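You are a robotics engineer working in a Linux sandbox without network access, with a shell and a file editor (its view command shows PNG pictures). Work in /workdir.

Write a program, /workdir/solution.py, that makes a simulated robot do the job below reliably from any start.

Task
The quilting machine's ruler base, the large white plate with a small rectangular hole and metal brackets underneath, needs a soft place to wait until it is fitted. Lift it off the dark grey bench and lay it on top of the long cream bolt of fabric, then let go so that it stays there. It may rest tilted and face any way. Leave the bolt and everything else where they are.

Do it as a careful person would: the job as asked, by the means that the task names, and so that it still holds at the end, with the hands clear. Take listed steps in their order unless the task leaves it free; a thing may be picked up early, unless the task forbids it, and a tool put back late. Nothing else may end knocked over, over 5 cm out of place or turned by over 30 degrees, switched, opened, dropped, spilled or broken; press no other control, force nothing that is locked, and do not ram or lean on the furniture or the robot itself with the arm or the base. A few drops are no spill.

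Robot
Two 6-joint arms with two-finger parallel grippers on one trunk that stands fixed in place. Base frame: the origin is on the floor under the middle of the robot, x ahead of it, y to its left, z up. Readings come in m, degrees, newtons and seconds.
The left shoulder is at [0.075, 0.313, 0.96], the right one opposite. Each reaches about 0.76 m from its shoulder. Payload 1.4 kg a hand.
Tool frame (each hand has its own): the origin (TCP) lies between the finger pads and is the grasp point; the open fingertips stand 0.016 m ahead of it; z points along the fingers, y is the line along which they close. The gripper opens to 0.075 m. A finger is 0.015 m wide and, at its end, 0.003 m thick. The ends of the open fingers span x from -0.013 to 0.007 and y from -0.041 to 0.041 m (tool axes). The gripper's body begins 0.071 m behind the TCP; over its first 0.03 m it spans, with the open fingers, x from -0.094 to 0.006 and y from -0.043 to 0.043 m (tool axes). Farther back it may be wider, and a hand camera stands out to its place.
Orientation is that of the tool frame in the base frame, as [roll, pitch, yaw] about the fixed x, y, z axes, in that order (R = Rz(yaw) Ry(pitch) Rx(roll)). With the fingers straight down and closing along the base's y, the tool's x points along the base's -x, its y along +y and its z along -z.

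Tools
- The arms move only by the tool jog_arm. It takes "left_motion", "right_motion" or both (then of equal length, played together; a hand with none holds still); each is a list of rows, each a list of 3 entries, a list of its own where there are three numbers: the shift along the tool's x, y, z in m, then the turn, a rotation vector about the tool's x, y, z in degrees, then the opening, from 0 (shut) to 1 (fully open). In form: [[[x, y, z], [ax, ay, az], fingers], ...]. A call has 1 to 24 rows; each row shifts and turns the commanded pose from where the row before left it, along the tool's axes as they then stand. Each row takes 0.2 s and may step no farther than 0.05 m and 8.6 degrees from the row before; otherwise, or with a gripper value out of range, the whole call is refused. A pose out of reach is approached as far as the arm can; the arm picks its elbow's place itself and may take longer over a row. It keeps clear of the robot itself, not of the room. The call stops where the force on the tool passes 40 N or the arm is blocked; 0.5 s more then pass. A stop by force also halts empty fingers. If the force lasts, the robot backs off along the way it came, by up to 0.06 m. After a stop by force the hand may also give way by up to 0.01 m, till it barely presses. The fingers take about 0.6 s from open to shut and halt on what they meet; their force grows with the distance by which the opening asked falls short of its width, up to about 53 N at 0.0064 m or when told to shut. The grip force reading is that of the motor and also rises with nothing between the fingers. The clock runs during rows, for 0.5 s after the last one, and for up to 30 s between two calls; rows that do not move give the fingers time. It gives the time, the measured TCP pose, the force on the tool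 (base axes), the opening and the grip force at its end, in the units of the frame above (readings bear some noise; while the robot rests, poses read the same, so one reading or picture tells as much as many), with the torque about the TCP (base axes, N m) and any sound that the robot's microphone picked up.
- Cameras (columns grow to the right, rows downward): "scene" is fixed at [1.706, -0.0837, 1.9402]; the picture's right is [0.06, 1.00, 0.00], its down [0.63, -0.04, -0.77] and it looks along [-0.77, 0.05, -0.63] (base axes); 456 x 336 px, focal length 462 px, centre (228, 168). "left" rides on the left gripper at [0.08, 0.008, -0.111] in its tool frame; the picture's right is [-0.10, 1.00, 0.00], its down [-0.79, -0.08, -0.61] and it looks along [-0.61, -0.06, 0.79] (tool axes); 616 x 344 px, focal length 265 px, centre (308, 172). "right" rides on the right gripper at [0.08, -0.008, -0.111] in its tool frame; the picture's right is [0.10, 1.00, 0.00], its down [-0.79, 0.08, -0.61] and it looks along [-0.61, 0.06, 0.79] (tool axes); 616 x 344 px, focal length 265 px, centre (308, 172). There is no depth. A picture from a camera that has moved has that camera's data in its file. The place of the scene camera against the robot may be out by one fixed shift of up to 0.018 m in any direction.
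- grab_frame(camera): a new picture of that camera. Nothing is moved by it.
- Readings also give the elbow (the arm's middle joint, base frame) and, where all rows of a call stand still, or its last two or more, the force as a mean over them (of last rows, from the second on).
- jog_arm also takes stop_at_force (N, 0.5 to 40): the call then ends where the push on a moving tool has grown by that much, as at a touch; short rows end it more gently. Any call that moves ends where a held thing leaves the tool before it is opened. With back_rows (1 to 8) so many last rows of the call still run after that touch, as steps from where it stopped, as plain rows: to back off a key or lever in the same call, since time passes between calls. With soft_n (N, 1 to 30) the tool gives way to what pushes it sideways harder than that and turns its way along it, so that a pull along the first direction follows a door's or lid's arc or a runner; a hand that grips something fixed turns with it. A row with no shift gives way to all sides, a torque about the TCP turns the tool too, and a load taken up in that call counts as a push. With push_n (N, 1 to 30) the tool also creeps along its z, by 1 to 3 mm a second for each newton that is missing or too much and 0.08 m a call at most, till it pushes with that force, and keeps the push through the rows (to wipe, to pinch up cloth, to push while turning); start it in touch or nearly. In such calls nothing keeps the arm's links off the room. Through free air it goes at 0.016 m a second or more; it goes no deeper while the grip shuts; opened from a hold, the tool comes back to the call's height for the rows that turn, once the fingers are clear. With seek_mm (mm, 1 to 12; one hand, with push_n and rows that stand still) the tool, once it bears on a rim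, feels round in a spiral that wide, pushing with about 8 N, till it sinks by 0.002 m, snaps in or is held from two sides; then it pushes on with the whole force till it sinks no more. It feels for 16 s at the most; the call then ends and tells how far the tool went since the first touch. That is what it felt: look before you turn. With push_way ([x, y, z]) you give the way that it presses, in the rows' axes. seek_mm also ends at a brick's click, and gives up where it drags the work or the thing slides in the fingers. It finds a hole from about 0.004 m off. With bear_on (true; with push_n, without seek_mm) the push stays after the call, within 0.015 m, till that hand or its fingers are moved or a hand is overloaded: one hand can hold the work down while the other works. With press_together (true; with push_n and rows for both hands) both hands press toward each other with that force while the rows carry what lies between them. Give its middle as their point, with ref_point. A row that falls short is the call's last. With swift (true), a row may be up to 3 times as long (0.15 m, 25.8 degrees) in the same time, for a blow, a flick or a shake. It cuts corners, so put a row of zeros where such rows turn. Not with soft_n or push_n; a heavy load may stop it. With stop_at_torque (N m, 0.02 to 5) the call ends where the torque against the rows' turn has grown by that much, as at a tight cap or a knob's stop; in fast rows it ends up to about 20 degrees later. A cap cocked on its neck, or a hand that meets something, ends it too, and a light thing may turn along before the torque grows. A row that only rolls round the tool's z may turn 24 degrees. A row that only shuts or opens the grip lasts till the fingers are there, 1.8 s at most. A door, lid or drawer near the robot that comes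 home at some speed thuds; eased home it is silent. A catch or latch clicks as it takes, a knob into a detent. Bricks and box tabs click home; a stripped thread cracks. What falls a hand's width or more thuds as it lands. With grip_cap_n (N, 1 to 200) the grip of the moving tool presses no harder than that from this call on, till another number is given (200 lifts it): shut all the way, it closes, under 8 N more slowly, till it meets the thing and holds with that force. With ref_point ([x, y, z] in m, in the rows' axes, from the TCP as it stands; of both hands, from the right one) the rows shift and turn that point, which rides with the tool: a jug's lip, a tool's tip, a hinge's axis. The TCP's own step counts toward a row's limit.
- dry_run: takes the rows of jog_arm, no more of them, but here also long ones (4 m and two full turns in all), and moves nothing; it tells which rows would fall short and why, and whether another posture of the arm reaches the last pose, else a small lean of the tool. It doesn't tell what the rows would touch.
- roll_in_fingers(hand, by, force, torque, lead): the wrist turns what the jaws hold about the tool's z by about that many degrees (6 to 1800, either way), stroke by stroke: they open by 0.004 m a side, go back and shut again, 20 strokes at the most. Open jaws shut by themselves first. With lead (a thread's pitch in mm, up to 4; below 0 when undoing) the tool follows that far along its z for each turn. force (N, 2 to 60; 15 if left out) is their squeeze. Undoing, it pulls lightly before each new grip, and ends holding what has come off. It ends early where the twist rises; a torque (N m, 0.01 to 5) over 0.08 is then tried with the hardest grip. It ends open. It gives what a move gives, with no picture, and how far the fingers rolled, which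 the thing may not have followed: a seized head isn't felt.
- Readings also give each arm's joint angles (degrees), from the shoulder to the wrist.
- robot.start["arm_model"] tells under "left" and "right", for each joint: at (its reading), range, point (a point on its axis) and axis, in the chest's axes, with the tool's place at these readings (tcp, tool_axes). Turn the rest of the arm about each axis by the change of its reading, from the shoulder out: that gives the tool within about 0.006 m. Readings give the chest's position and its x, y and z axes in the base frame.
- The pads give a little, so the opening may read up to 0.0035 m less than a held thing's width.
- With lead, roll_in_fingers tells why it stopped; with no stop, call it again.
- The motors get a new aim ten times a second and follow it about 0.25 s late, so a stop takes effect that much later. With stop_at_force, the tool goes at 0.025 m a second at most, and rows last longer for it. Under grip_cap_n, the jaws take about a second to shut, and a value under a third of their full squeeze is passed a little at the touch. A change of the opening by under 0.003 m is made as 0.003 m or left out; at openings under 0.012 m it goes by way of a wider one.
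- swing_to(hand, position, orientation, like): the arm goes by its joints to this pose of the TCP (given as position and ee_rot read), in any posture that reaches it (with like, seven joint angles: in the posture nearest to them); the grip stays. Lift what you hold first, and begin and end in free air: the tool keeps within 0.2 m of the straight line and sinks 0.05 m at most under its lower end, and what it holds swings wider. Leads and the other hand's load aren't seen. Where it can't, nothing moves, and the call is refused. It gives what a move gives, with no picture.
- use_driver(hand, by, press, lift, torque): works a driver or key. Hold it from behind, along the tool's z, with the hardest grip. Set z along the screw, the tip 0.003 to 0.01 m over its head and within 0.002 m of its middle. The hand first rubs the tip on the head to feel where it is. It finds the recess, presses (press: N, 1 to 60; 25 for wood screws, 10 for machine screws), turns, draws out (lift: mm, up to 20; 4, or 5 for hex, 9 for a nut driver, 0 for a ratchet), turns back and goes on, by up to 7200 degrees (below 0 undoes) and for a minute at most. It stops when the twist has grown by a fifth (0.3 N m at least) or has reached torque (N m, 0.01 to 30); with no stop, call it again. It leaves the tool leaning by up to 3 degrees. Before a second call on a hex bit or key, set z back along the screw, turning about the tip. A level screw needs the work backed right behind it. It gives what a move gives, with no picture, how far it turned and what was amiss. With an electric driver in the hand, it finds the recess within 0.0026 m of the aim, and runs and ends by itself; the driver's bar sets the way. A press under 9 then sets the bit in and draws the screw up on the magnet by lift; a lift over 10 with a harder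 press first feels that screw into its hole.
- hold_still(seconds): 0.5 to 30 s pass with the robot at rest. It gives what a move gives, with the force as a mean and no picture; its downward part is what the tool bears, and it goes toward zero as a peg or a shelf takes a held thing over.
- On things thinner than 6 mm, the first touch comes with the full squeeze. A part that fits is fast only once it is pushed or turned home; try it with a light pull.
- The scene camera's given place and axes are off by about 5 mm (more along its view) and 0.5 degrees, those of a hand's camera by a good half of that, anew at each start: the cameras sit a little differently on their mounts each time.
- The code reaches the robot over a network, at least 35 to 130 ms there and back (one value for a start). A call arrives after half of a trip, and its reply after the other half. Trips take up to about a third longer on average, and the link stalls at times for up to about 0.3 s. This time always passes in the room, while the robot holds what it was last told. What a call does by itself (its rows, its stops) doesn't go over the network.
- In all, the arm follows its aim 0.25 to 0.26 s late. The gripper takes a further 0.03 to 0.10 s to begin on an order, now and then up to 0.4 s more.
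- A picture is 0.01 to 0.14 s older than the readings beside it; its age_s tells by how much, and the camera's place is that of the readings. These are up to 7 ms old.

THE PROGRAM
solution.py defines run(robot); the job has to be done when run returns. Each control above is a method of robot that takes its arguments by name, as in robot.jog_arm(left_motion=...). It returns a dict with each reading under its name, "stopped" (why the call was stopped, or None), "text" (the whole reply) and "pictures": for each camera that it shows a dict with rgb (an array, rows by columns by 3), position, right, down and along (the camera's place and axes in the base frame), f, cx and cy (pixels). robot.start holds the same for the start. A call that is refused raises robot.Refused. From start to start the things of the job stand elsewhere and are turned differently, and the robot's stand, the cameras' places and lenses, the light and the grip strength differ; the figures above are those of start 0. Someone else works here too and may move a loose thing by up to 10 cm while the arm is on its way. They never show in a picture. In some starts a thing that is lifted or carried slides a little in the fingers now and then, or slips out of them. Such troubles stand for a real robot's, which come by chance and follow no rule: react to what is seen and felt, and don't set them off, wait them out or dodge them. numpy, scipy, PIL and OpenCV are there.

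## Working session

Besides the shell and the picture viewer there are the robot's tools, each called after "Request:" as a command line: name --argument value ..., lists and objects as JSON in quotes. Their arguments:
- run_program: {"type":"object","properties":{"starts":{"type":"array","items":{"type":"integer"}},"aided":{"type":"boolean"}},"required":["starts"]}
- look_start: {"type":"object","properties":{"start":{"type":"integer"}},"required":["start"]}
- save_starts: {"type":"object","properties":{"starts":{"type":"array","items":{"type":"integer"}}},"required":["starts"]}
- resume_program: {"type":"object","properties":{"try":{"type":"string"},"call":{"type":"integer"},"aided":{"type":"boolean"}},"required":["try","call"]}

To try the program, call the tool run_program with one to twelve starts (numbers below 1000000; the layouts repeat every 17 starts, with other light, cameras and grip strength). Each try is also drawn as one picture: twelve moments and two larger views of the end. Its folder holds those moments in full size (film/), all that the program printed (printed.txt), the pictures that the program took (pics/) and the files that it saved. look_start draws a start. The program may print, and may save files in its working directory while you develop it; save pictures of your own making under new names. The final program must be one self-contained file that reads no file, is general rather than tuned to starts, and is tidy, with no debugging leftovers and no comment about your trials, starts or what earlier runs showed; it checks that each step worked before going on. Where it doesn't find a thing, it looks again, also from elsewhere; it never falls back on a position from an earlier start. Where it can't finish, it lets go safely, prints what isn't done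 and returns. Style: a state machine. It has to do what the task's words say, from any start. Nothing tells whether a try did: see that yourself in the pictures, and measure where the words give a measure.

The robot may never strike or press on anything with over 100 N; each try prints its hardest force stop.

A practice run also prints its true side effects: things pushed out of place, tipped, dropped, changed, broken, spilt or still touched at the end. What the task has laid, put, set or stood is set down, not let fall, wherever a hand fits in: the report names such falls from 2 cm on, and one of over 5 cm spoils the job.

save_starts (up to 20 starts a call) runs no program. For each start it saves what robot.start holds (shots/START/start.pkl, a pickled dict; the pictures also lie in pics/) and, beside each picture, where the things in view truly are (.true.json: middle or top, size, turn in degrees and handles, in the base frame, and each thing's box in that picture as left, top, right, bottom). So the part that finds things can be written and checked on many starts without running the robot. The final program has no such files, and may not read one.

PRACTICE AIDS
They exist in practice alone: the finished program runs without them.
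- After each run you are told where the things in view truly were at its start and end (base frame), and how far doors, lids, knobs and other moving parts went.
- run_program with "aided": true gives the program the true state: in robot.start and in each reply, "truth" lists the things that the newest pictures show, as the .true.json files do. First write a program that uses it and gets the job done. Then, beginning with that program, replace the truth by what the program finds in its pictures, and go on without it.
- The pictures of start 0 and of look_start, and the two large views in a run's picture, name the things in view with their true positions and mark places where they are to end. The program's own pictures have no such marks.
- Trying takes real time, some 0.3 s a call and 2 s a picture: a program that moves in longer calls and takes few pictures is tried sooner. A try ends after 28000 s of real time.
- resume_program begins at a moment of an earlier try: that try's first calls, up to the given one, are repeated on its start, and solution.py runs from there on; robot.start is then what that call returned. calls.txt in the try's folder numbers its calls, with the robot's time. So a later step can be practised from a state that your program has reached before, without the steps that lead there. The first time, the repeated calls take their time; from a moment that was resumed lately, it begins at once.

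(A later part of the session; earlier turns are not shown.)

```bash
cd /workdir && cat dev/p3_see.py
```

```text
# -------------------------------------------------------------- perception

def slack(*values):
    """How far a pose may be off: x, y, z in m and the three turns in degrees."""
    return np.r_[values[:3], np.radians(values[3:])]


FREE = slack(0.05, 0.05, 0.05, 15, 15, 15)
FIXED = slack(0.002, 0.002, 0.002, 0.2, 0.2, 0.2)
ON_BENCH = slack(0.05, 0.05, 0.001, 0.3, 0.3, 15)
NEW_SCENE_CAMERA = slack(0.001, 0.001, 0.015, 0.3, 0.3, 0.1)
MOVED_HAND = slack(0.015, 0.015, 0.01, 4, 4, 4)
LIGHT = np.log(105.0) / 0.3

Thing = namedtuple("Thing", "shape pose slack")
Fit = namedtuple("Fit", "pose quality doubt")
Match = namedtuple("Match", "points normals places ease in_sight")
NOTHING = Fit(None, 0.0, 1.0)


def rounded_outline(half, radius, spacing):
    """Points round a rounded rectangle about the origin, and the outward normals there."""
    points, normals = [], []
    for k in range(4):
        R = turn(2, 90 * k)
        a, b = half[k % 2], half[1 - k % 2] - radius
        run = np.linspace(-b, b, 2 * int(b / spacing) + 1)
        diagonal = np.array([1.0, 1.0, 0.0]) / np.sqrt(2)
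        points += [R @ [a, t, 0] for t in run] + [R @ ([a - radius, b, 0] + radius * diagonal)]
        normals += [R[:, 0]] * len(run) + [R @ diagonal]
    return np.array(points), np.array(normals)


class Shape:
    """What a thing looks like: an even, light face inside a known outline."""

    def __init__(self, half, radius, level):
        self.rim, self.normals = rounded_outline(half, radius, 0.012)
        self.rim[:, 2] = level
        rim, normals = self.rim[::3], self.normals[::3]
        self.inside = np.vstack([rim - 0.022 * normals, rim[::3] * [0.5, 0.5, 1]])
        self.outside = rim + 0.024 * normals


class PlateShape(Shape):
    def __init__(self):
        super().__init__(PLATE_HALF, PLATE_ROUND, 0.0)
        rim, normals = rounded_outline(HOLE_HALF, 0.01, 0.007)
        straight = np.abs(normals).max(1) > 0.9
        self.rim, self.normals = np.vstack([self.rim, rim[straight]]), np.vstack([self.normals, -normals[straight]])
        self.outside = np.vstack([self.outside, 0.4 * rim[::4]])

    def outline(self, eye):
        """The edge's points as they show from eye (thing's frame), and how vague each is."""
        half_wall = (((eye - self.rim) * self.normals).sum(1) > 0) * PLATE_THICK / 2
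        return self.rim - np.outer(half_wall, [0, 0, 1]), half_wall


class BoltShape(Shape):
    ROUND = 0.021

    def __init__(self):
        super().__init__(BOLT_HALF, 0.025, BOLT_HEIGHT * 0.6)

    def outline(self, eye):
        core = self.rim - self.ROUND * self.normals
        core[:, 2] = BOLT_HEIGHT - self.ROUND
        angle = np.arctan2(eye[2] - core[:, 2], -((eye - core) * self.normals).sum(1))
        shaded = np.clip((angle - np.radians(60)) / np.radians(40), 0, 1)
        angle = np.minimum(angle, np.radians(80))[:, None]
        return core + self.ROUND * (np.sin(angle) * self.normals + np.cos(angle) * [0, 0, 1]), 0.015 * shaded


PLATE, BOLT = PlateShape(), BoltShape()


class View:
    """One picture, the pose of its camera's mount, and how near the known things are that block it."""

    def __init__(self, picture, mount=None):
        axes = np.stack([picture[k] for k in ("right", "down", "along")], 1)
        told = pose(Rotation.from_matrix(axes).as_matrix(), picture["position"])
        self.mount = told if mount is None else mount
        self.on_mount = inverse(self.mount) @ told
        self.slack = FIXED
        self.f, self.centre = picture["f"], np.array([picture["cx"], picture["cy"]]) - 0.5
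        self.rgb = cv2.GaussianBlur(np.asarray(picture["rgb"], np.float32), (0, 0), 0.7)
        soft = cv2.GaussianBlur(self.rgb, (0, 0), 0.8) + 8
        self.tone = np.stack([np.log(soft.mean(2)) / 0.3, np.log(soft[..., :2].mean(2) / soft[..., 2]) / 0.08], -1)
        self.blocked = np.full(self.rgb.shape[:2], np.inf, np.float32)

    @property
    def pose(self):
        return self.mount @ self.on_mount

    def remounted(self, mount):
        view = copy.copy(self)
        view.mount = mount
        return view

    def project(self, points):
        local = carry_points(inverse(self.pose), points)
        depth = np.maximum(local[..., 2], 1e-3)
        return self.centre + self.f * local[..., :2] / depth[..., None], depth

    def pixels(self, uv, depth):
        """Row and column of each point, and whether it is in plain sight."""
        size = np.array(self.blocked.shape[::-1])
        at = np.clip(np.rint(uv), 0, size - 1).astype(int)
        index = at[..., 1], at[..., 0]
        return index, ((uv > 1) & (uv < size - 2)).all(-1) & (depth > 0.03) & (self.blocked[index] > depth)

    def block_balls(self, centres, radii):
        uv, depth = self.project(centres)
        for k in np.argsort(-depth):
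            if depth[k] > 0.12:
                cv2.circle(self.blocked, [int(a) for a in uv[k]], int(self.f * radii[k] / depth[k]) + 1,
                           float(depth[k] - radii[k]), -1)

    def block_hull(self, points, margin):
        uv, depth = self.project(points)
        if (depth > 0.005).any():
            hull = cv2.convexHull(np.clip(uv[depth > 0.005], -5000, 5000).astype(np.int32))
            cv2.fillConvexPoly(self.blocked, hull, 0.0)
            cv2.polylines(self.blocked, [hull], True, 0.0, 2 * margin)

    def behind(self, plate):
        """The same view for things that lie lower than the plate."""
        view = copy.copy(self)
        view.blocked = self.blocked.copy()
        view.block_hull(carry_points(plate, np.vstack([PLATE.rim, PLATE_HULL])), 3)
        return view


def hand_parts(width):
    """Corner points of the two fingers and of the palm, in the tool frame."""
    finger = np.array([[0.007, 0, 0.016], [-0.013, 0, 0.016], [0.007, 0.004, 0.016], [0.007, 0, -0.07],
                       [-0.07, 0, -0.07], [0.007, 0.022, -0.055], [0.007, 0.022, -0.075]]) + [0, width / 2, 0]
    palm = np.array(list(itertools.product((-0.09, 0.008), (-0.047, 0.047), (-0.068, -0.12))))
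    return finger, finger * [1, -1, 1], palm


def likeness(tone, reference):
    return 1 / (1 + ((tone - reference) ** 2).sum(-1) ** 2)


def face_scores(view, shape, poses):
    """How well each pose frames one even, light patch: up to 1, and 0 where nothing can be told."""
    inner, seen = view.pixels(*view.project(carry_points(poses, shape.inside)))
    outer, around = view.pixels(*view.project(carry_points(poses, shape.outside)))
    tone = view.tone[inner]
    light = seen & (tone[..., 0] > LIGHT)
    scores = -0.5 * seen.mean(-1)
    worth = light.sum(-1) > np.maximum(0.5 * seen.sum(-1), 4)
    if worth.any():
        tone, seen, around = tone[worth], seen[worth], around[worth]
        ranked = np.sort(np.where(light[worth][..., None], tone, np.inf), axis=1)
        reference = ranked[np.arange(len(ranked)), light[worth].sum(-1) // 2][:, None]
        within = (seen * (2 * likeness(tone, reference) - 1)).mean(-1)
        beyond = (around * (1 - 3 * likeness(view.tone[outer[0][worth], outer[1][worth]], reference))).mean(-1)
        scores[worth] = 0.6 * within + 0.4 * beyond
    return scores


def match_edges(view, shape, T, length):
    """Finds the thing's edges within length (m) of its outline.

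    For each point where there is one: the point (thing's frame), the normal in the picture,
    the edge's place along it and the miss to put up with. Also how many points were in sight.
    """
    local, vague = shape.outline(carry_points(inverse(T), view.pose[None, :3, 3])[0])
    points = carry_points(T, local)
    uv, depth = view.project(points)
    run = view.project(points + 0.002 * np.cross([0, 0, 1], shape.normals) @ T[:3, :3].T)[0] - uv
    run /= np.linalg.norm(run, axis=1, keepdims=True) + 1e-9
    normal = run[:, ::-1] * [-1, 1]
    reach = np.maximum(view.f * (length + vague) / np.maximum(depth, 0.25), 2.0)
    in_sight = view.pixels(uv, depth)[1].sum()
    inner, seen = view.pixels(*view.project(carry_points(T, shape.inside)))
    tone = view.tone[inner]
    tone = tone[seen & (tone[:, 0] > LIGHT)]
    if len(tone) < 4:
        return Match(local[:0], normal[:0], reach[:0], reach[:0], in_sight)

    steps = np.arange(-np.ceil(reach.max()) - 3, np.ceil(reach.max()) + 3.1, 0.5)
    line = uv[:, None] + steps[:, None] * normal[:, None]

    def sample(image, along=0.0):
        at = (line + along * run[:, None]).astype(np.float32)
        return cv2.remap(image, at[..., 0], at[..., 1], cv2.INTER_LINEAR, borderMode=cv2.BORDER_REPLICATE)

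    like = likeness(sample(view.tone) * 0.7, np.median(tone, 0) * 0.7)
    colour = (sample(view.rgb, -1.5) + sample(view.rgb) + sample(view.rgb, 1.5)) / 3
    step = np.linalg.norm(colour[:, 8:-4] - colour[:, 4:-8], axis=-1)
    slant = np.linalg.norm(sample(view.rgb, 1.0) - sample(view.rgb, -1.0), axis=-1)[:, 6:-6]
    open_line = view.pixels(line, depth[:, None])[1]
    off = np.abs(steps[6:-6]) / reach[:, None]
    usable = open_line[:, :-12] & open_line[:, 12:] & (step > 18) & (step > 1.8 * slant) & (off <= 1)
    fall = np.clip(2 * (like[:, :-12] - like[:, 12:]), 0, 1) * like[:, :-12]
    response = usable * fall * np.sqrt(step) * (1 - 0.3 * off)
    best = response.argmax(1)
    rows = np.arange(len(best))
    window = np.clip(best[:, None] + np.arange(-3, 4), 0, step.shape[1] - 1)
    weights = step[rows[:, None], window] ** 4 + 1e-6
    places = (uv * normal).sum(1) + (weights * steps[6:-6][window]).sum(1) / weights.sum(1)
    found = response[rows, best] > 1.0
    return Match(local[found], normal[found], places[found], reach[found], in_sight)


def edge_misses(view, T, match):
    """Misses of a match as shares of their reach, its points, and how each miss grows as its point moves."""
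    points = carry_points(T, match.points)
    uv, depth = view.project(points)
    slope = np.c_[view.f * match.normals, -((uv - view.centre) * match.normals).sum(1)] / (depth * match.ease)[:, None]
    return ((uv * match.normals).sum(1) - match.places) / match.ease, points, slope @ view.pose[:3, :3].T


def adjust(views, things, lengths=(0.04, 0.03, 0.018, 0.01, 0.007)):
    """Fits things and cameras to the pictures, each within its slack. The plate, if there, comes first.

    Gives a fit for each thing and the views with their corrected mounts. A fit's quality is the share
    of the outline that lies on edges, less half of that which is in sight and doesn't. Its doubt is
    the part of what is in sight that doesn't.
    """
    n = len(things)
    starts = [t.pose for t in things] + [v.mount for v in views]
    stiff = np.concatenate([x.slack for x in [*things, *views]]) ** -2.0
    poses = list(starts)
    for length in lengths:
        matches = {}
        for j, view in enumerate(views):
            for i, thing in enumerate(things):
                matches[i, j] = match_edges(view.behind(poses[0]) if i else view, thing.shape, poses[i], length)
        for scale in (0.8, 0.5, 0.35):
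            H, g = np.diag(stiff), stiff * np.concatenate([difference(T, T0) for T, T0 in zip(poses, starts)])
            for (i, j), match in matches.items():
                misses, points, slope = edge_misses(views[j], poses[i], match)
                J = np.zeros((len(misses), len(poses), 6))
                for k, sign in ((i, 1), (n + j, -1)):
                    J[:, k] = sign * np.c_[slope, np.cross(points - poses[k][:3, 3], slope)]
                J = J.reshape(len(misses), len(stiff))
                w = 1 / (1 + (misses / scale) ** 2) ** 2 / (2.5 * scale) ** 2
                H, g = H + J.T @ (w[:, None] * J), g + J.T @ (w * misses)
            poses = [nudged(T, step) for T, step in zip(poses, -np.linalg.solve(H, g).reshape(-1, 6))]
            views = [view.remounted(mount) for view, mount in zip(views, poses[n:])]
    hits, lacks = np.zeros((2, n, len(views)))
    for (i, j), match in matches.items():
        count = (np.abs(edge_misses(views[j], poses[i], match)[0]) < 0.55).sum()
        hits[i, j], lacks[i, j] = np.array([count, max(match.in_sight - count, 0)]) / len(things[i].shape.rim)
    shares = hits - 0.5 * lacks
    quality = (shares.max(1) + shares.sum(1)) / 2
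    doubt = (lacks.sum(1) + 0.05) / (hits.sum(1) + lacks.sum(1) + 0.05)
    return [Fit(*values) for values in zip(poses[:n], quality, doubt)], views


def better(*fits):
    return max(fits, key=lambda fit: fit.quality)


def best_guesses(scores, poses, count):
    """The poses with the highest scores, no two of them alike."""
    scores = scores.copy()
    for _ in range(count):
        k = scores.argmax()
        if scores[k] < 0.05:
            return
        yield poses[k]
        near = np.linalg.norm(poses[:, :3, 3] - poses[k, :3, 3], axis=1) < 0.035
        scores[near & ((poses[:, :3, :3] * poses[k, :3, :3]).sum((1, 2)) > 2.9)] = -1


def search(views, shape, guesses, leeway, plate=None):
    """The best fit that any of the guesses leads to. With plate, the thing may lie under it."""
    above = [] if plate is None else [Thing(PLATE, plate, FIXED)]
    parts = np.array_split(guesses, len(guesses) // 4000 + 1)
    scores = sum(np.concatenate([face_scores(view, shape, part) for part in parts])
                 for view in (v if plate is None else v.behind(plate) for v in views))
    return better(NOTHING, *(adjust(views, above + [Thing(shape, T, leeway)])[0][-1]
                             for T in best_guesses(scores, guesses, 5)))


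def align(view, things):
    """Finds how the hand truly stands from how the known things show in its camera's view."""
    turns = np.radians(np.stack(grid(*[np.arange(-8, 8.1, 2)] * 3), 1))
    mounts = nudged(view.mount, np.c_[np.zeros_like(turns), turns])
    shown = view.mount @ inverse(mounts)
    scores = sum(face_scores(view, thing.shape, shown @ thing.pose) for thing in things)
    results = [adjust([view.remounted(mounts[k])], things) for k in np.argsort(-scores)[:4]]
    fits, (view,) = max(results, key=lambda result: sum(fit.quality for fit in result[0]))
    return max(fit.quality for fit in fits), view


def bench_grid(yaws):
    return grid(np.arange(0.36, 1.0, 0.025), np.arange(-0.5, 0.56, 0.025), yaws)


def poses_near(T):
    """Where a plate may be that has slid in the fingers, tipped or fallen a short way."""
    aside = np.arange(-0.06, 0.061, 0.03)
    *moves, roll, pitch, yaw = grid(aside, aside, aside[:-1], (-20, -10, 0, 10, 20), (-14, 0, 14), np.arange(-30, 31, 10))
    return shift(*moves) @ T @ pose(turn(2, yaw) @ turn(1, pitch) @ turn(0, roll), np.zeros(3))


def lying_plates(surface):
    return resting(*bench_grid(np.arange(-180, 180, 12)), surface)


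def lying_bolts():
    x, y, yaw = bench_grid(np.arange(-90, 90, 6))
    return pose(turn(2, yaw), np.c_[x, y, np.full_like(x, BENCH_Z)])
```

```bash
cd /workdir && cat dev/p4_run.py; cat dev/debug.py; cat dev/brief.py
```

```text
# ------------------------------------------------------------------ motion

HELD_WIDTHS = (0.003, 0.012)
LOADED_STEP = 3.5


class Trouble(Exception):
    """A step didn't work. The text tells which."""


class Arm:
    """One arm: its last command, its readings, and how far the hand truly stands from them."""

    def __init__(self, job, hand):
        self.job, self.hand = job, hand
        self.aim = self.tool
        self.opening = 1.0
        self.error = np.zeros(6)
        self.grip = self.borne = None
        self.trim = np.zeros(6)
        self.watching = self.sighted = False

    def reads(self, name):
        return self.job.reading[f"{self.hand}_{name}"]

    @property
    def tool(self):
        return pose(Rotation.from_euler("xyz", self.reads("ee_rot"), degrees=True).as_matrix(), self.reads("position"))

    @property
    def joints(self):
        return np.delete(self.reads("joint angles"), 2)

    @property
    def holding(self):
        return self.opening == 0 and HELD_WIDTHS[0] < self.reads("width") < HELD_WIDTHS[1]

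    def command(self, control, **arguments):
        """Makes one call, and tells whether it ran to its end."""
        self.watching = self.sighted = False
        try:
            reply = self.job.reading = getattr(self.job.robot, control)(**arguments)
        except self.job.robot.Refused as refusal:
            raise Trouble(f"a move was refused ({refusal})")
        if reply["stopped"] or "out of reach" in reply["text"]:
            self.aim = self.tool
            return False
        return True

    def glide(self, poses, step=0.04, angle=7.0):
        """Takes the empty hand through the poses in straight lines."""
        rows, last = [], self.aim
        for T in poses:
            distance, turned = apart(T, last)
            count = int(max(distance / step, turned / angle)) + 1
            for between in nudged(last, np.linspace(0, 1, count + 1)[1:, None] * difference(T, last)):
                row = difference(inverse(last) @ between, np.eye(4))
                rows.append([row[:3].tolist(), np.degrees(row[3:]).tolist(), self.opening])
                last = between
        self.aim = last
        for k in range(0, len(rows), 24):
            if not self.command("jog_arm", **{f"{self.hand}_motion": rows[k:k + 24]}):
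                raise Trouble(f"the {self.hand} arm was stopped on its way")

    def reach(self, T, step=0.04):
        """Brings the hand truly to T, making up for how it stands and for how it trails."""
        target = nudged(T, -self.error)
        self.glide([target], step)
        self.glide([nudged(target, np.clip(difference(target, self.tool), -0.03, 0.03) * 0.7)], step)

    def set_fingers(self, width):
        self.opening = width / FULL_WIDTH
        self.command("jog_arm", **{f"{self.hand}_motion": [[[0, 0, 0], [0, 0, 0], self.opening]] * 5})

    def swing(self, q):
        """Moves by the joints. Unlike a jog, this bears with an arm that hangs far under its command."""
        q = np.clip(q, JOINT_LOW + 0.5, JOINT_HIGH - 0.5)
        self.aim = forward(self.hand, q)[0]
        return self.command("swing_to", hand=self.hand, position=self.aim[:3, 3].tolist(),
                            orientation=Rotation.from_matrix(self.aim[:3, :3]).as_euler("xyz", degrees=True).tolist(),
                            like=np.insert(q, 2, 0).tolist())

    def bear(self, q, share=1.0):
        """Goes in small steps to the command at which the joints stand at q under that share of the plate.

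        Tells whether it got there with the grip firm all the way.
        """
        start = joints_for(self.hand, self.aim)
        end = q + share * (self.trim - sag(self.hand, q, self.grip))
        for command in np.linspace(start, end, int(np.abs(end - start).max() / (1.4 * LOADED_STEP)) + 2)[1:]:
            width, force = self.reads("width"), self.reads("finger_force")
            went = self.swing(command)
            if not (went and abs(self.reads("width") - width) < 0.0015 and self.reads("finger_force") > 0.7 * force):
                self.job.reading = self.job.robot.hold_still(seconds=0.5)
                if not self.holding:
                    raise Trouble("the plate slipped from the grip")
                return False
        return True

    def carry(self, plates, free=True):
        """Takes the held plate through the poses, and tells whether nothing got in the way.

        While the plate hangs free, the command is trimmed by how the joints miss their marks.
        """
        path = joints_for(self.hand, plates @ self.grip)
        if not np.isfinite(path).all():
            raise Trouble("the plate's way is out of reach")
        last = path[0]
        for k, q in enumerate(path):
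            if k == len(path) - 1 or np.abs(path[k + 1] - last).max() > LOADED_STEP:
                last, self.borne = q, plates[k]
                if not self.bear(q):
                    return False
                if free:
                    self.trim = np.clip(self.trim + 0.3 * (q - self.joints), -5, 5)
                    if apart(self.tool @ inverse(self.grip), plates[k])[0] > 0.03:
                        return False
        return True


# ----------------------------------------------------------------- the job

FOUND = 0.3
MAX_PICKS = 6
MAX_TROUBLES = 12


class Job:
    """A state machine: each state is a method that returns the next one."""

    def __init__(self, robot):
        self.robot, self.reading = robot, robot.start
        self.arms = {hand: Arm(self, hand) for hand in HANDS}
        self.lenses = {hand: self.hand_view(hand, robot.start["pictures"][hand]) for hand in HANDS}
        self.scene_mount = None
        self.plate = self.bolt = self.plan = None
        self.leeway = ON_BENCH
        self.picks = self.legs = 0

    @property
    def arm(self):
        return self.arms[self.plan.hand]

    def other(self, arm):
        return self.arms[HANDS[1 - HANDS.index(arm.hand)]]

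    def run(self):
        state, troubles = self.survey, 0
        while state is not None:
            try:
                state = state()
            except Trouble as trouble:
                troubles += 1
                print(f"{state.__name__}: {trouble}")
                if troubles > MAX_TROUBLES + 3:
                    print("Not done: the ruler base doesn't lie on the bolt.")
                    return
                self.giving_up = troubles >= MAX_TROUBLES
                state = self.recover

    giving_up = False

    # Looking.

    def hand_view(self, hand, picture):
        arm = self.arms[hand]
        view = View(picture, arm.tool)
        for part in hand_parts(arm.reads("width")):
            view.block_hull(carry_points(arm.tool, part), 6)
        view.slack = FIXED if arm.sighted else MOVED_HAND
        return view.remounted(nudged(arm.tool, arm.error))

    def view(self, camera):
        picture = self.robot.grab_frame(camera=camera)["pictures"][camera]
        if camera in HANDS:
            view = self.hand_view(camera, picture)
        else:
            view = View(picture)
            self.scene_eye = view.pose[:3, 3]
            if self.scene_mount is None:
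                view.slack = NEW_SCENE_CAMERA
            else:
                view = view.remounted(self.scene_mount)
        for hand, arm in self.arms.items():
            if hand != camera:
                view.block_balls(*whole_arm(hand, arm.joints))
        return view

    def find(self, views, expected):
        """Fits for plate and bolt: where they are expected if that fits well, else wherever they fit best."""
        plate = bolt = NOTHING
        if expected is not None and self.bolt is not None:
            (plate, bolt), _ = adjust(views, [Thing(PLATE, expected, self.leeway), Thing(BOLT, self.bolt, ON_BENCH)])
        if plate.doubt > 0.15 and expected is not None and self.leeway is FREE:
            plate = better(plate, search(views, PLATE, poses_near(expected), FREE))
        if plate.doubt > 0.15 and all(arm.grip is None for arm in self.arms.values()):
            plate = better(plate, search(views, PLATE, lying_plates(BENCH_Z), self.leeway))
        if plate.quality < FOUND and self.leeway is FREE:
            plate = better(plate, search(views, PLATE, lying_plates(BOLT_TOP), FREE))
        if bolt.doubt > 0.15:
            above = plate.pose if plate.quality >= FOUND else expected
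            bolt = better(bolt, search(views, BOLT, lying_bolts(), ON_BENCH, above))
        return [Thing(shape, fit.pose, leeway) for shape, fit, leeway
                in ((PLATE, plate, self.leeway), (BOLT, bolt, ON_BENCH)) if fit.quality >= FOUND]

    def glance(self, expected):
        """Updates plate and bolt from the scene camera and the watching hands. Tells whether both were seen."""
        views = {"scene": self.view("scene")}
        views.update({hand: self.view(hand) for hand, arm in self.arms.items() if arm.sighted})
        things = self.find(list(views.values()), expected)
        for hand, arm in self.arms.items():
            if arm.watching and not arm.sighted:
                view = self.view(hand)
                things = things or self.find([view], expected)
                quality, view = align(view, things) if things else (0, view)
                if quality >= FOUND:
                    views[hand] = view
                    if len(things) < 2:
                        things = self.find(list(views.values()), expected)
        if len(things) < 2:
            return False
        fits, fitted = adjust(list(views.values()), things, (0.012, 0.007))
        if min(fit.quality for fit in fits) < FOUND:
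            return False
        plate, bolt = (fit.pose for fit in fits)
        self.plate = plate if self.leeway is FREE else levelled(plate)
        self.bolt = pose(turn(2, heading(bolt)), np.r_[bolt[:2, 3], BENCH_Z])
        for camera, view in zip(views, fitted):
            if camera == "scene" and self.scene_mount is None:
                self.scene_mount = view.mount
            elif camera in HANDS and not self.arms[camera].sighted:
                self.arms[camera].error = difference(view.mount, self.arms[camera].tool)
                self.arms[camera].sighted = True
        return True

    def look(self, spare):
        """Finds plate and bolt; where that fails, the spare arms look from other places."""
        holders = [arm for arm in self.arms.values() if arm.grip is not None]
        expected = holders[0].tool @ inverse(holders[0].grip) if holders else self.plate
        tried = []
        while not self.glance(expected):
            if len(tried) >= 3 * len(spare):
                raise Trouble("the plate or the bolt isn't to be seen")
            for arm in spare:
                tried.append(arm.tool[:3, 3])
                self.watch(arm, [] if expected is None else [expected], tried)

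    def has_moved(self):
        """Looks, and tells whether the plate or the bolt is no longer where the plan took it to be."""
        plate, bolt = self.plate, self.bolt
        self.look([self.other(self.arm)])
        (slid, turned), gone = apart(self.plate, plate), apart(self.bolt, bolt)[0]
        return slid > 0.009 or turned > 3 or gone > 0.02

    # Moving an empty arm.

    def travel(self, arm, goal):
        other = self.other(arm)
        balls = whole_arm(other.hand, other.joints)
        corners = route(arm.joints, goal, lambda q: travel_gaps(arm.hand, q, self.plate, self.bolt, balls))
        if corners is None:
            raise Trouble(f"the {arm.hand} arm has no free way")
        path = [np.linspace(a, b, int(np.abs(b - a).max() / 4) + 2)[1:] for a, b in zip(corners, corners[1:])]
        arm.glide(forward(arm.hand, np.vstack(path))[0])

    def watch(self, arm, plates, shunned=(), work=()):
        """Raises a hand to where it sees the bolt and these poses of the plate, out of everyone's way.

        Work holds the other arm's coming joint vectors, shunned the places from which it saw too little.
        """
        faces = [(PLATE, P) for P in plates] + ([] if self.bolt is None else [(BOLT, self.bolt)])
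        if self.bolt is None or not plates:
            faces += [(PLATE, shift(0.6, y, BOLT_TOP)) for y in (-0.2, 0.2)]
        q = watch_postures(arm.hand, np.mean([P[:3, 3] for _, P in faces], 0))
        T, other = forward(arm.hand, q)[0], self.other(arm)
        centres, radii = whole_arm(arm.hand, q)
        view = self.lenses[arm.hand].remounted(T)
        cost = np.abs(q - arm.joints).sum(1) / 2000
        for shape, P in faces:
            points = carry_points(P, shape.inside[::3])
            sight = view.pose[:, :3, 3] - P[:3, 3]
            facing = np.clip(sight @ P[:3, 2] / np.linalg.norm(sight, axis=1), 0, 0.6) / 0.6
            hidden = segment_gap(centres[:, ::2, None], points, self.scene_eye) < radii[::2, None] + 0.02
            cost += (1 - facing * view.pixels(*view.project(points))[1].mean(1)) ** 2 + hidden.any(1).mean(1)
        for busy in [other.joints, *work]:
            cost += 3 * shortfall(balls_gap(centres, radii, *whole_arm(other.hand, busy)), 0.15, 0.06)
        for P in plates:
            cost += 3 * shortfall((plate_gap(centres, P) - radii).min(1), 0.15, 0.08)
        for place in shunned:
            cost += 2 * shortfall(np.linalg.norm(T[:, :3, 3] - place, axis=1), 0.25, 0.0)
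        if not np.isfinite(cost.min()):
            raise Trouble(f"the {arm.hand} arm has no place to wait")
        self.travel(arm, q[cost.argmin()])
        arm.watching = True

    # The states.

    def survey(self):
        """Finds the things and sees what is left to do."""
        self.look(list(self.arms.values()))
        if self.picks and lies_on_bolt(self.plate, self.bolt):
            return self.finish
        return self.give_up if self.giving_up or self.picks >= MAX_PICKS else self.prepare

    def prepare(self):
        """Chooses hand, grip and goal, and sets the other hand to watch."""
        self.plan = make_plan(self.plate, self.bolt, usable_grips(self.plate, self.bolt))
        if self.plan is None:
            raise Trouble("no hand can take the plate where it lies")
        path = carry_path(self.plan.hand, aloft(self.plate), aloft(self.plan.goal), 4)
        self.watch(self.other(self.arm), [self.plate, path[-1]], work=joints_for(self.plan.hand, path @ self.plan.grip))
        return self.approach

    def approach(self):
        """Brings the hand above its way in, and finds from there how it truly stands to the plate."""
        arm = self.arm
        arm.opening = OPEN_WIDTH / FULL_WIDTH
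        self.travel(arm, joints_for(arm.hand, lookout(self.plate @ self.plan.grip, self.plate)))
        if self.has_moved():
            return self.prepare
        for rise in (0.0, 0.04, -0.03):
            if rise:
                arm.glide([shift(0, 0, rise) @ arm.aim])
            quality, view = align(self.view(arm.hand), [Thing(PLATE, self.plate, FIXED)])
            if quality >= FOUND * 0.6:
                arm.error = difference(view.mount, arm.tool)
                return self.take
        raise Trouble("the hand's camera doesn't show the plate")

    def take(self):
        """Slides the fingers over the rim and shuts them."""
        arm, T = self.arm, self.plate @ self.plan.grip
        arm.reach(T @ shift(0, 0, -BACK_OFF))
        if self.has_moved():
            return self.prepare
        self.near_plate = True
        arm.reach(T, 0.012)
        if self.has_moved():
            return self.let_go
        self.picks += 1
        arm.set_fingers(0.0)
        if not arm.holding:
            raise Trouble("the fingers didn't shut on the plate")
        arm.grip = inverse(self.plate) @ arm.tool
        return self.lift

    near_plate = False

    def lift(self):
        """Takes over the plate's weight and raises it above the height of the bolt."""
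        arm = self.arm
        self.leeway, self.legs, arm.trim, arm.borne = FREE, 0, np.zeros(6), self.plate
        if arm.bear(joints_for(arm.hand, self.plate @ arm.grip)):
            arm.carry(carry_path(arm.hand, self.plate, aloft(self.plate), 30))
        return self.carry

    def carry(self):
        """Sees how the plate sits in the fingers, and takes it a leg nearer to its goal."""
        arm = self.arm
        self.look([self.other(arm)])
        arm.grip = inverse(self.plate) @ arm.tool
        plan = make_plan(self.plate, self.bolt, {arm.hand: (arm.grip[None], np.zeros(1))}, self.plan.goal)
        self.legs += 1
        if plan is None or self.legs > 20:
            raise Trouble("the plate can't be brought to its goal in this grip")
        self.plan, above, level = plan, aloft(plan.goal), aloft(levelled(self.plate))
        distance, angle = apart(self.plate, above)
        if distance < 0.018 and angle < 4:
            return self.set_down
        if self.plate[2, 3] < level[2, 3] - 0.02 or apart(self.plate, level)[1] > 6:
            arm.carry(carry_path(arm.hand, self.plate, level, 30))
        else:
            arm.carry(carry_path(arm.hand, level, above, 100)[:int(100 / max(round(distance / 0.14), 1))])
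        return self.carry

    def set_down(self):
        """Lowers the plate, hands its weight over, and sees that it stands as it should."""
        arm, goal, bolt = self.arm, self.plan.goal, self.bolt
        if not self.lower(arm, goal):
            return self.carry
        self.look([self.other(arm)])
        distance, angle = apart(inverse(self.bolt) @ self.plate, inverse(bolt) @ goal)
        if self.plan.on_bolt and (distance > 0.025 or angle > 10) and self.picks < MAX_PICKS:
            self.picks += 1
            arm.grip = inverse(self.plate) @ arm.tool
            return self.lift
        return self.let_go

    def lower(self, arm, goal):
        q = joints_for(arm.hand, goal @ arm.grip)
        return (arm.carry(carry_path(arm.hand, arm.tool @ inverse(arm.grip), goal, 30), free=False)
                and all(arm.bear(q, share) for share in (0.8, 0.6, 0.4, 0.2, 0.0))
                and all(arm.bear(arm.joints, 0.0) for _ in range(2)))

    def let_go(self):
        """Opens the fingers and draws them off the plate along its faces."""
        arm, normal = self.arm, self.plate[:3, 2]
        arm.grip, self.near_plate = None, False
        arm.set_fingers(OPEN_WIDTH)
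        out = np.cross(normal, np.cross(normal, arm.tool[:3, 2]))
        poses = pose(np.eye(3), np.linspace(0, BACK_OFF, 11)[:, None] * out / np.linalg.norm(out)) @ arm.aim
        arm.glide(poses[np.logical_and.accumulate(joint_room(joints_for(arm.hand, poses)) > 1)], 0.012)
        return self.survey

    def recover(self):
        """After trouble: puts down what is held, where it is, and gets the hand clear."""
        if not self.near_plate:
            return self.give_up if self.giving_up else self.survey
        arm = self.arm
        if arm.grip is not None:
            self.plate = straight_down(arm.borne, self.bolt)
            if arm.reads("width") > HELD_WIDTHS[0] and not self.lower(arm, self.plate):
                raise Trouble("the plate hasn't come to rest")
        return self.let_go

    def finish(self):
        """Takes the hand away, and makes sure that the plate stays."""
        if not self.arm.watching:
            self.watch(self.arm, [self.plate])
            return self.survey
        print("Done: the ruler base lies on the bolt.")

    def give_up(self):
        print("Not done: the ruler base doesn't lie on the bolt.")


def run(robot):
    Job(robot).run()


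# ---- development only
import time as _time
from PIL import Image as _Image
np.set_printoptions(precision=3, suppress=True, linewidth=220)
_log = open('log.txt', 'w')
def log(*a):
    print(*a, file=_log, flush=True)
def _desc(T):
    return 'None' if T is None else f"{T[:3,3]} yaw {heading(T):.1f} tilt {tilt(T):.1f}"
def _draw(v, things, sc=1.5):
    im = cv2.resize(v.rgb.astype(np.uint8), None, fx=sc, fy=sc, interpolation=cv2.INTER_CUBIC)
    m = cv2.resize(np.isfinite(v.blocked).astype(np.uint8), im.shape[1::-1], interpolation=cv2.INTER_NEAREST) > 0
    im[m, 2] = np.minimum(im[m, 2].astype(int) + 40, 255)
    for sh, T in things:
        if T is None: continue
        uv, d = v.project(carry_points(T, sh.outline(carry_points(inverse(T), v.pose[None, :3, 3])[0])[0]))
        for p, z in zip(uv, d):
            if z > .03 and abs(p).max() < 3000:
                cv2.circle(im, [int(round((a + .5) * sc - .5)) for a in p], 1, (255, 0, 0) if sh is PLATE else (0, 255, 0), -1)
    return im
_n = [0]
def _save(tag, views, things):
    _n[0] += 1
    ims = [_draw(v, things) for v in views]
    h = max(i.shape[0] for i in ims)
    _Image.fromarray(np.hstack([np.pad(i, ((0, h - i.shape[0]), (0, 0), (0, 0))) for i in ims])).save(f'v{_n[0]:02d}_{tag}.jpg', quality=88)
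    return _n[0]
_adjust, _align, _search, _make_plan = adjust, align, search, make_plan
def adjust(views, things, *a):
    fits, vs = _adjust(views, things, *a)
    if a:
        n = _save('look', vs, [(t.shape, f.pose) for t, f in zip(things, fits)])
        log(f'   v{n} look', len(vs), *[f'| {_desc(f.pose)} q {f.quality:.2f} d {f.doubt:.2f}' for f in fits])
    return fits, vs
def align(view, things):
    q, v = _align(view, things)
    d = difference(v.mount, view.mount)
    log(f'   v{_save("align", [v], [(t.shape, t.pose) for t in things])} align q {q:.2f}', d[:3], np.degrees(d[3:]).round(1))
    return q, v
def search(views, shape, guesses, *a):
    f = _search(views, shape, guesses, *a)
    log('     search', 'plate' if shape is PLATE else 'bolt', len(guesses), _desc(f.pose), f'q {f.quality:.2f} d {f.doubt:.2f}')
    return f
def make_plan(plate, bolt, *a):
    p = _make_plan(plate, bolt, *a)
    if p is None: log('   plan None')
    else:
        g = p.grip; l = inverse(bolt) @ p.goal
        log(f"   plan {p.hand} bolt={p.on_bolt} cost {p.cost:.2f} grip {g[:3,3]} hd {np.degrees(np.arctan2(g[1,2],g[0,2])):.1f} droop {np.degrees(g[2,2]):.1f} roll {np.degrees(g[2,0]):.1f} along {l[0,3]:.2f} skew {wrap(2*(90-heading(l)))/2:.0f} goal {_desc(p.goal)}")
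    return p
def _wrap_state(name):
    f = getattr(Job, name)
    def g(self):
        log(f"{name} t={self.reading['time_s']} cpu={_time.process_time():.1f}")
        try: return f(self)
        except Trouble as e:
            log('  TROUBLE', e); raise
    g.__name__ = name
    setattr(Job, name, g)
for _s in 'survey prepare approach take lift carry set_down let_go recover finish give_up nudge'.split():
    if hasattr(Job, _s): _wrap_state(_s)
_command = Arm.command
def _cmd(self, control, **a):
    aim = self.aim
    ok = _command(self, control, **a)
    r = self.job.reading
    d = difference(self.tool, aim)
    extra = ' '.join(l for l in r['text'].split('\n') if l.startswith(('sound', 'heard')) or 'thud' in l or 'reach' in l)
    log(f"      {control[:5]} {self.hand[0]} t {r['time_s']} q {self.joints} off {(joints_for(self.hand, aim) - self.joints).round(1)} e {d[:3]} w {self.reads('width')} {self.reads('finger_force')} F {self.reads('wrist_force')}", r['stopped'] or '', extra)
    return ok
Arm.command = _cmd
class _Spy:
    def __init__(s, robot):
        s.r = robot; s.start = dict(robot.start)
        if len(s.start.get('pictures') or {}) < 3:
            if 'time_s' not in s.start: s.start = dict(robot.hold_still(seconds=.5))
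            s.start['pictures'] = {c: robot.grab_frame(camera=c)['pictures'][c] for c in ('scene', 'left', 'right')}
    def __getattr__(s, k): return getattr(s.r, k)
    def grab_frame(s, camera):
        r = s.r.grab_frame(camera=camera)
        t = r.get('truth')
        if t and camera == 'scene':
            t = t['things'] if isinstance(t, dict) else t
            log('     truth', *[f"| {x['name']} {x['centre']} yaw {x.get('yaw')} tilt {x.get('tilt')}" for x in t if x['name'] in ('ruler base', 'fabric bolt')])
        return r
def run(robot):
    Job(_Spy(robot)).run()
import sys,re
for d in sys.argv[1:]:
    print('=====',d)
    for l in open(f'runs/{d}/log.txt'):
        l=l.rstrip()
        if l.startswith('      swing') or l.startswith('      jog'):
            m=re.search(r' w (\S+) (\S+) F \[(.*?)\](.*)',l);w,f=float(m[1]),float(m[2]);F=[float(x) for x in m[3].split(',')]
            if m[4].strip() or (l.startswith('      swing') and (not .0055<w<.0072 or f<35)) or (l.startswith('      jog') and max(map(abs,F))>12): print(re.sub(r' +',' ',l)[:230])
        else: print(re.sub(r'\| (ruler base|fabric bolt)','|',re.sub(r' +',' ',l))[:200])
```

Request:
run_program --starts '[9,10,11,12,13,14,15,16]' --aided true

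```text
start 9: the program ran to its end; ended at 100 s after 97 calls; force stops 0; side effects: none; picture: runs/017_start9/film.png
truly, at the start (base frame, m): ruler base middle [0.528, 0.263, 0.974], turned 3.0 degrees; fabric bolt middle [0.693, -0.229, 0.967], turned 26.0 degrees; clamp bracket middle [0.478, 0.29, 1.001], slid to 0.0 (shut -0.002, open 0.0); left bench drawer middle [0.525, 0.474, 0.847], slid to 0.0 (shut 0.0, open 0.34); hex key middle [0.65, 0.45, 0.947], turned -80.0 degrees
truly, at the end (base frame, m): ruler base middle [0.672, -0.255, 1.017], turned -40.0 degrees; fabric bolt middle [0.693, -0.229, 0.966], turned 26.0 degrees; clamp bracket middle [0.653, -0.201, 1.043], slid to 0.0 (shut -0.002, open 0.0); knurled clamp knob middle [0.661, -0.188, 1.0], turned to 0.0 degrees (shut 0.0, open 1584.0)
truly, parts that move: clamp bracket slides from -2 (shut) to 0 (open) mm: 0 at the start, 0 to 0 on the way, 0 at the end; left bench drawer slides from 0 (shut) to 340 (open) mm: 0 at the start, 0 to 0 on the way, 0 at the end; knurled clamp knob turns from 0 (shut) to 1584 (open) degrees: 0 at the start, 0 to 0 on the way, 0 at the end; right bench drawer slides from 0 (shut) to 340 (open) mm: 0 at the start, 0 to 0 on the way, 0 at the end
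Done: the ruler base lies on the bolt.

start 10: the program ran to its end; ended at 112 s after 119 calls; force stops 0; side effects: none; picture: runs/017_start10/film.png
truly, at the start (base frame, m): ruler base middle [0.578, 0.269, 0.974], turned 0.0 degrees; fabric bolt middle [0.757, -0.098, 0.967], turned -29.0 degrees; clamp bracket middle [0.53, 0.298, 1.001], slid to 0.0 (shut -0.002, open 0.0); knurled clamp knob middle [0.527, 0.313, 0.958], turned to 0.0 degrees (shut 0.0, open 1584.0); left bench drawer middle [0.575, 0.474, 0.847], slid to 0.0 (shut 0.0, open 0.34)
truly, at the end (base frame, m): ruler base middle [0.718, -0.114, 1.016], turned 27.0 degrees; fabric bolt middle [0.757, -0.099, 0.966], turned -29.0 degrees; clamp bracket middle [0.661, -0.11, 1.043], slid to 0.0 (shut -0.002, open 0.0); knurled clamp knob middle [0.652, -0.097, 1.0], turned to 0.3 degrees (shut 0.0, open 1584.0)
truly, parts that move: clamp bracket slides from -2 (shut) to 0 (open) mm: 0 at the start, 0 to 0 on the way, 0 at the end; knurled clamp knob turns from 0 (shut) to 1584 (open) degrees: 0 at the start, 0 to 0.3 on the way, 0.3 at the end; left bench drawer slides from 0 (shut) to 340 (open) mm: 0 at the start, 0 to 0 on the way, 0 at the end; right bench drawer slides from 0 (shut) to 340 (open) mm: 0 at the start, 0 to 0 on the way, 0 at the end
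Done: the ruler base lies on the bolt.

start 11: the program ran to its end; ended at 95 s after 101 calls; force stops 0; side effects: none; picture: runs/017_start11/film.png
truly, at the start (base frame, m): ruler base middle [0.578, 0.313, 0.974], turned 3.0 degrees; fabric bolt middle [0.708, -0.162, 0.967], turned 148.0 degrees; clamp bracket middle [0.528, 0.34, 1.001], slid to 0.0 (shut -0.002, open 0.0); knurled clamp knob middle [0.525, 0.355, 0.958], turned to 0.0 degrees (shut 0.0, open 1584.0); left bench drawer middle [0.575, 0.524, 0.847], slid to 0.0 (shut 0.0, open 0.34); hex key middle [0.7, 0.5, 0.947], turned -80.0 degrees
truly, at the end (base frame, m): ruler base middle [0.633, -0.137, 1.016], turned 32.0 degrees; fabric bolt middle [0.708, -0.162, 0.966], turned 148.0 degrees; clamp bracket middle [0.576, -0.139, 1.043], slid to 0.0 (shut -0.002, open 0.0); knurled clamp knob middle [0.566, -0.127, 1.0], turned to 2.1 degrees (shut 0.0, open 1584.0)
truly, parts that move: clamp bracket slides from -2 (shut) to 0 (open) mm: 0 at the start, 0 to 0 on the way, 0 at the end; knurled clamp knob turns from 0 (shut) to 1584 (open) degrees: 0 at the start, 0 to 2.1 on the way, 2.1 at the end; left bench drawer slides from 0 (shut) to 340 (open) mm: 0 at the start, 0 to 0 on the way, 0 at the end; right bench drawer slides from 0 (shut) to 340 (open) mm: 0 at the start, 0 to 0 on the way, 0 at the end
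Done: the ruler base lies on the bolt.

start 12: the program ran to its end; ended at 110 s after 103 calls; force stops 0; side effects: none; picture: runs/017_start12/film.png
truly, at the start (base frame, m): ruler base middle [0.528, 0.218, 0.974], turned 0.0 degrees; fabric bolt middle [0.65, -0.173, 0.967], turned -37.0 degrees; clamp bracket middle [0.48, 0.248, 1.001], slid to -0.0 (shut -0.002, open 0.0); left bench drawer middle [0.525, 0.424, 0.847], slid to 0.0 (shut 0.0, open 0.34); hex key middle [0.65, 0.4, 0.947], turned -80.0 degrees; terry wiping pad middle [0.65, 0.54, 0.956]
truly, at the end (base frame, m): ruler base middle [0.621, -0.172, 1.016], turned 28.0 degrees; fabric bolt middle [0.65, -0.173, 0.966], turned -37.0 degrees; clamp bracket middle [0.565, -0.169, 1.043], slid to 0.0 (shut -0.002, open 0.0); knurled clamp knob middle [0.555, -0.156, 1.0], turned to 1.2 degrees (shut 0.0, open 1584.0); hex key middle [0.65, 0.4, 0.947], turned -80.0 degrees
truly, parts that move: clamp bracket slides from -2 (shut) to 0 (open) mm: -0 at the start, -0 to -0 on the way, 0 at the end; left bench drawer slides from 0 (shut) to 340 (open) mm: 0 at the start, 0 to 0 on the way, 0 at the end; knurled clamp knob turns from 0 (shut) to 1584 (open) degrees: 0 at the start, 0 to 1.4 on the way, 1.2 at the end; right bench drawer slides from 0 (shut) to 340 (open) mm: 0 at the start, 0 to 0 on the way, 0 at the end
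Done: the ruler base lies on the bolt.

start 13: the program ran to its end; ended at 92 s after 88 calls; force stops 0; side effects: none; picture: runs/017_start13/film.png
truly, at the start (base frame, m): ruler base middle [0.577, 0.267, 0.974], turned 3.0 degrees; fabric bolt middle [0.717, -0.168, 0.967], turned -73.0 degrees; clamp bracket middle [0.527, 0.293, 1.001], slid to 0.0 (shut -0.002, open 0.0); knurled clamp knob middle [0.524, 0.308, 0.958], turned to 0.0 degrees (shut 0.0, open 1584.0); left bench drawer middle [0.575, 0.474, 0.847], slid to 0.0 (shut 0.0, open 0.34); hex key middle [0.7, 0.45, 0.947], turned -80.0 degrees
truly, at the end (base frame, m): ruler base middle [0.713, -0.155, 1.017], turned 16.0 degrees; fabric bolt middle [0.717, -0.168, 0.966], turned -73.0 degrees; clamp bracket middle [0.659, -0.14, 1.043], slid to 0.0 (shut -0.002, open 0.0); knurled clamp knob middle [0.652, -0.126, 1.0], turned to 0.0 degrees (shut 0.0, open 1584.0)
truly, parts that move: clamp bracket slides from -2 (shut) to 0 (open) mm: 0 at the start, 0 to 0 on the way, 0 at the end; knurled clamp knob turns from 0 (shut) to 1584 (open) degrees: 0 at the start, 0 to 0 on the way, 0 at the end; left bench drawer slides from 0 (shut) to 340 (open) mm: 0 at the start, 0 to 0 on the way, 0 at the end; right bench drawer slides from 0 (shut) to 340 (open) mm: 0 at the start, 0 to 0 on the way, 0 at the end
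Done: the ruler base lies on the bolt.

start 14: the program ran to its end; ended at 91 s after 91 calls; force stops 0; side effects: none; picture: runs/017_start14/film.png
truly, at the start (base frame, m): ruler base middle [0.578, 0.213, 0.974], turned 3.0 degrees; fabric bolt middle [0.723, -0.237, 0.967], turned 132.0 degrees; clamp bracket middle [0.528, 0.24, 1.001], slid to 0.0 (shut -0.002, open 0.0); knurled clamp knob middle [0.525, 0.255, 0.958], turned to 0.0 degrees (shut 0.0, open 1584.0); left bench drawer middle [0.575, 0.424, 0.847], slid to 0.0 (shut 0.0, open 0.34); hex key middle [0.7, 0.4, 0.947], turned -80.0 degrees
truly, at the end (base frame, m): ruler base middle [0.679, -0.204, 1.016], turned 16.0 degrees; fabric bolt middle [0.723, -0.237, 0.966], turned 132.0 degrees; clamp bracket middle [0.624, -0.189, 1.043], slid to 0.0 (shut -0.002, open 0.0)
truly, parts that move: clamp bracket slides from -2 (shut) to 0 (open) mm: 0 at the start, 0 to 0 on the way, 0 at the end; knurled clamp knob turns from 0 (shut) to 1584 (open) degrees: 0 at the start, 0 to 0.1 on the way, 0.1 at the end; left bench drawer slides from 0 (shut) to 340 (open) mm: 0 at the start, 0 to 0 on the way, 0 at the end; right bench drawer slides from 0 (shut) to 340 (open) mm: 0 at the start, 0 to 0 on the way, 0 at the end
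Done: the ruler base lies on the bolt.

start 15: the program ran to its end; ended at 116 s after 102 calls; force stops 0; side effects: none; picture: runs/017_start15/film.png
truly, at the start (base frame, m): ruler base middle [0.528, 0.263, 0.974], turned 3.0 degrees; fabric bolt middle [0.621, -0.195, 0.967], turned 82.0 degrees; clamp bracket middle [0.478, 0.29, 1.001], slid to 0.0 (shut -0.002, open 0.0); left bench drawer middle [0.525, 0.474, 0.847], slid to 0.0 (shut 0.0, open 0.34); terry wiping pad middle [0.65, 0.59, 0.956]
truly, at the end (base frame, m): ruler base middle [0.626, -0.184, 1.017], turned -12.0 degrees; fabric bolt middle [0.621, -0.195, 0.966], turned 82.0 degrees; clamp bracket middle [0.584, -0.145, 1.043], slid to 0.0 (shut -0.002, open 0.0); knurled clamp knob middle [0.585, -0.13, 1.0], turned to 0.0 degrees (shut 0.0, open 1584.0)
truly, parts that move: clamp bracket slides from -2 (shut) to 0 (open) mm: 0 at the start, 0 to 0 on the way, 0 at the end; left bench drawer slides from 0 (shut) to 340 (open) mm: 0 at the start, 0 to 0 on the way, 0 at the end; knurled clamp knob turns from 0 (shut) to 1584 (open) degrees: 0 at the start, 0 to 0 on the way, 0 at the end; right bench drawer slides from 0 (shut) to 340 (open) mm: 0 at the start, 0 to 0 on the way, 0 at the end
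set_down: the plate or the bolt isn't to be seen
Done: the ruler base lies on the bolt.

start 16: the program ran to its end; ended at 115 s after 131 calls; force stops 0; side effects: none; picture: runs/017_start16/film.png
truly, at the start (base frame, m): ruler base middle [0.528, 0.263, 0.974], turned 3.0 degrees; fabric bolt middle [0.628, -0.203, 0.967], turned 138.0 degrees; clamp bracket middle [0.478, 0.29, 1.001], slid to 0.0 (shut -0.002, open 0.0); left bench drawer middle [0.525, 0.474, 0.847], slid to 0.0 (shut 0.0, open 0.34); hex key middle [0.65, 0.45, 0.947], turned -80.0 degrees
truly, at the end (base frame, m): ruler base middle [0.59, -0.195, 1.016], turned 26.0 degrees; fabric bolt middle [0.628, -0.203, 0.966], turned 137.0 degrees; clamp bracket middle [0.534, -0.19, 1.043], slid to 0.0 (shut -0.002, open 0.0); knurled clamp knob middle [0.525, -0.177, 1.0], turned to 0.0 degrees (shut 0.0, open 1584.0); right bench drawer middle [0.525, -0.094, 0.847], slid to 0.0 (shut 0.0, open 0.34)
truly, parts that move: clamp bracket slides from -2 (shut) to 0 (open) mm: 0 at the start, 0 to 0 on the way, 0 at the end; left bench drawer slides from 0 (shut) to 340 (open) mm: 0 at the start, 0 to 0 on the way, 0 at the end; knurled clamp knob turns from 0 (shut) to 1584 (open) degrees: 0 at the start, 0 to 0 on the way, 0 at the end; right bench drawer slides from 0 (shut) to 340 (open) mm: 0 at the start, 0 to 0 on the way, 0 at the end
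finish: the left arm was stopped on its way
finish: the left arm was stopped on its way
finish: the left arm was stopped on its way
finish: the left arm was stopped on its way
finish: the left arm was stopped on its way
finish: the left arm was stopped on its way
finish: the left arm was stopped on its way
finish: the left arm was stopped on its way
finish: the left arm was stopped on its way
finish: the left arm was stopped on its way
finish: the left arm was stopped on its way
finish: the left arm was stopped on its way
Not done: the ruler base doesn't lie on the bolt.
```

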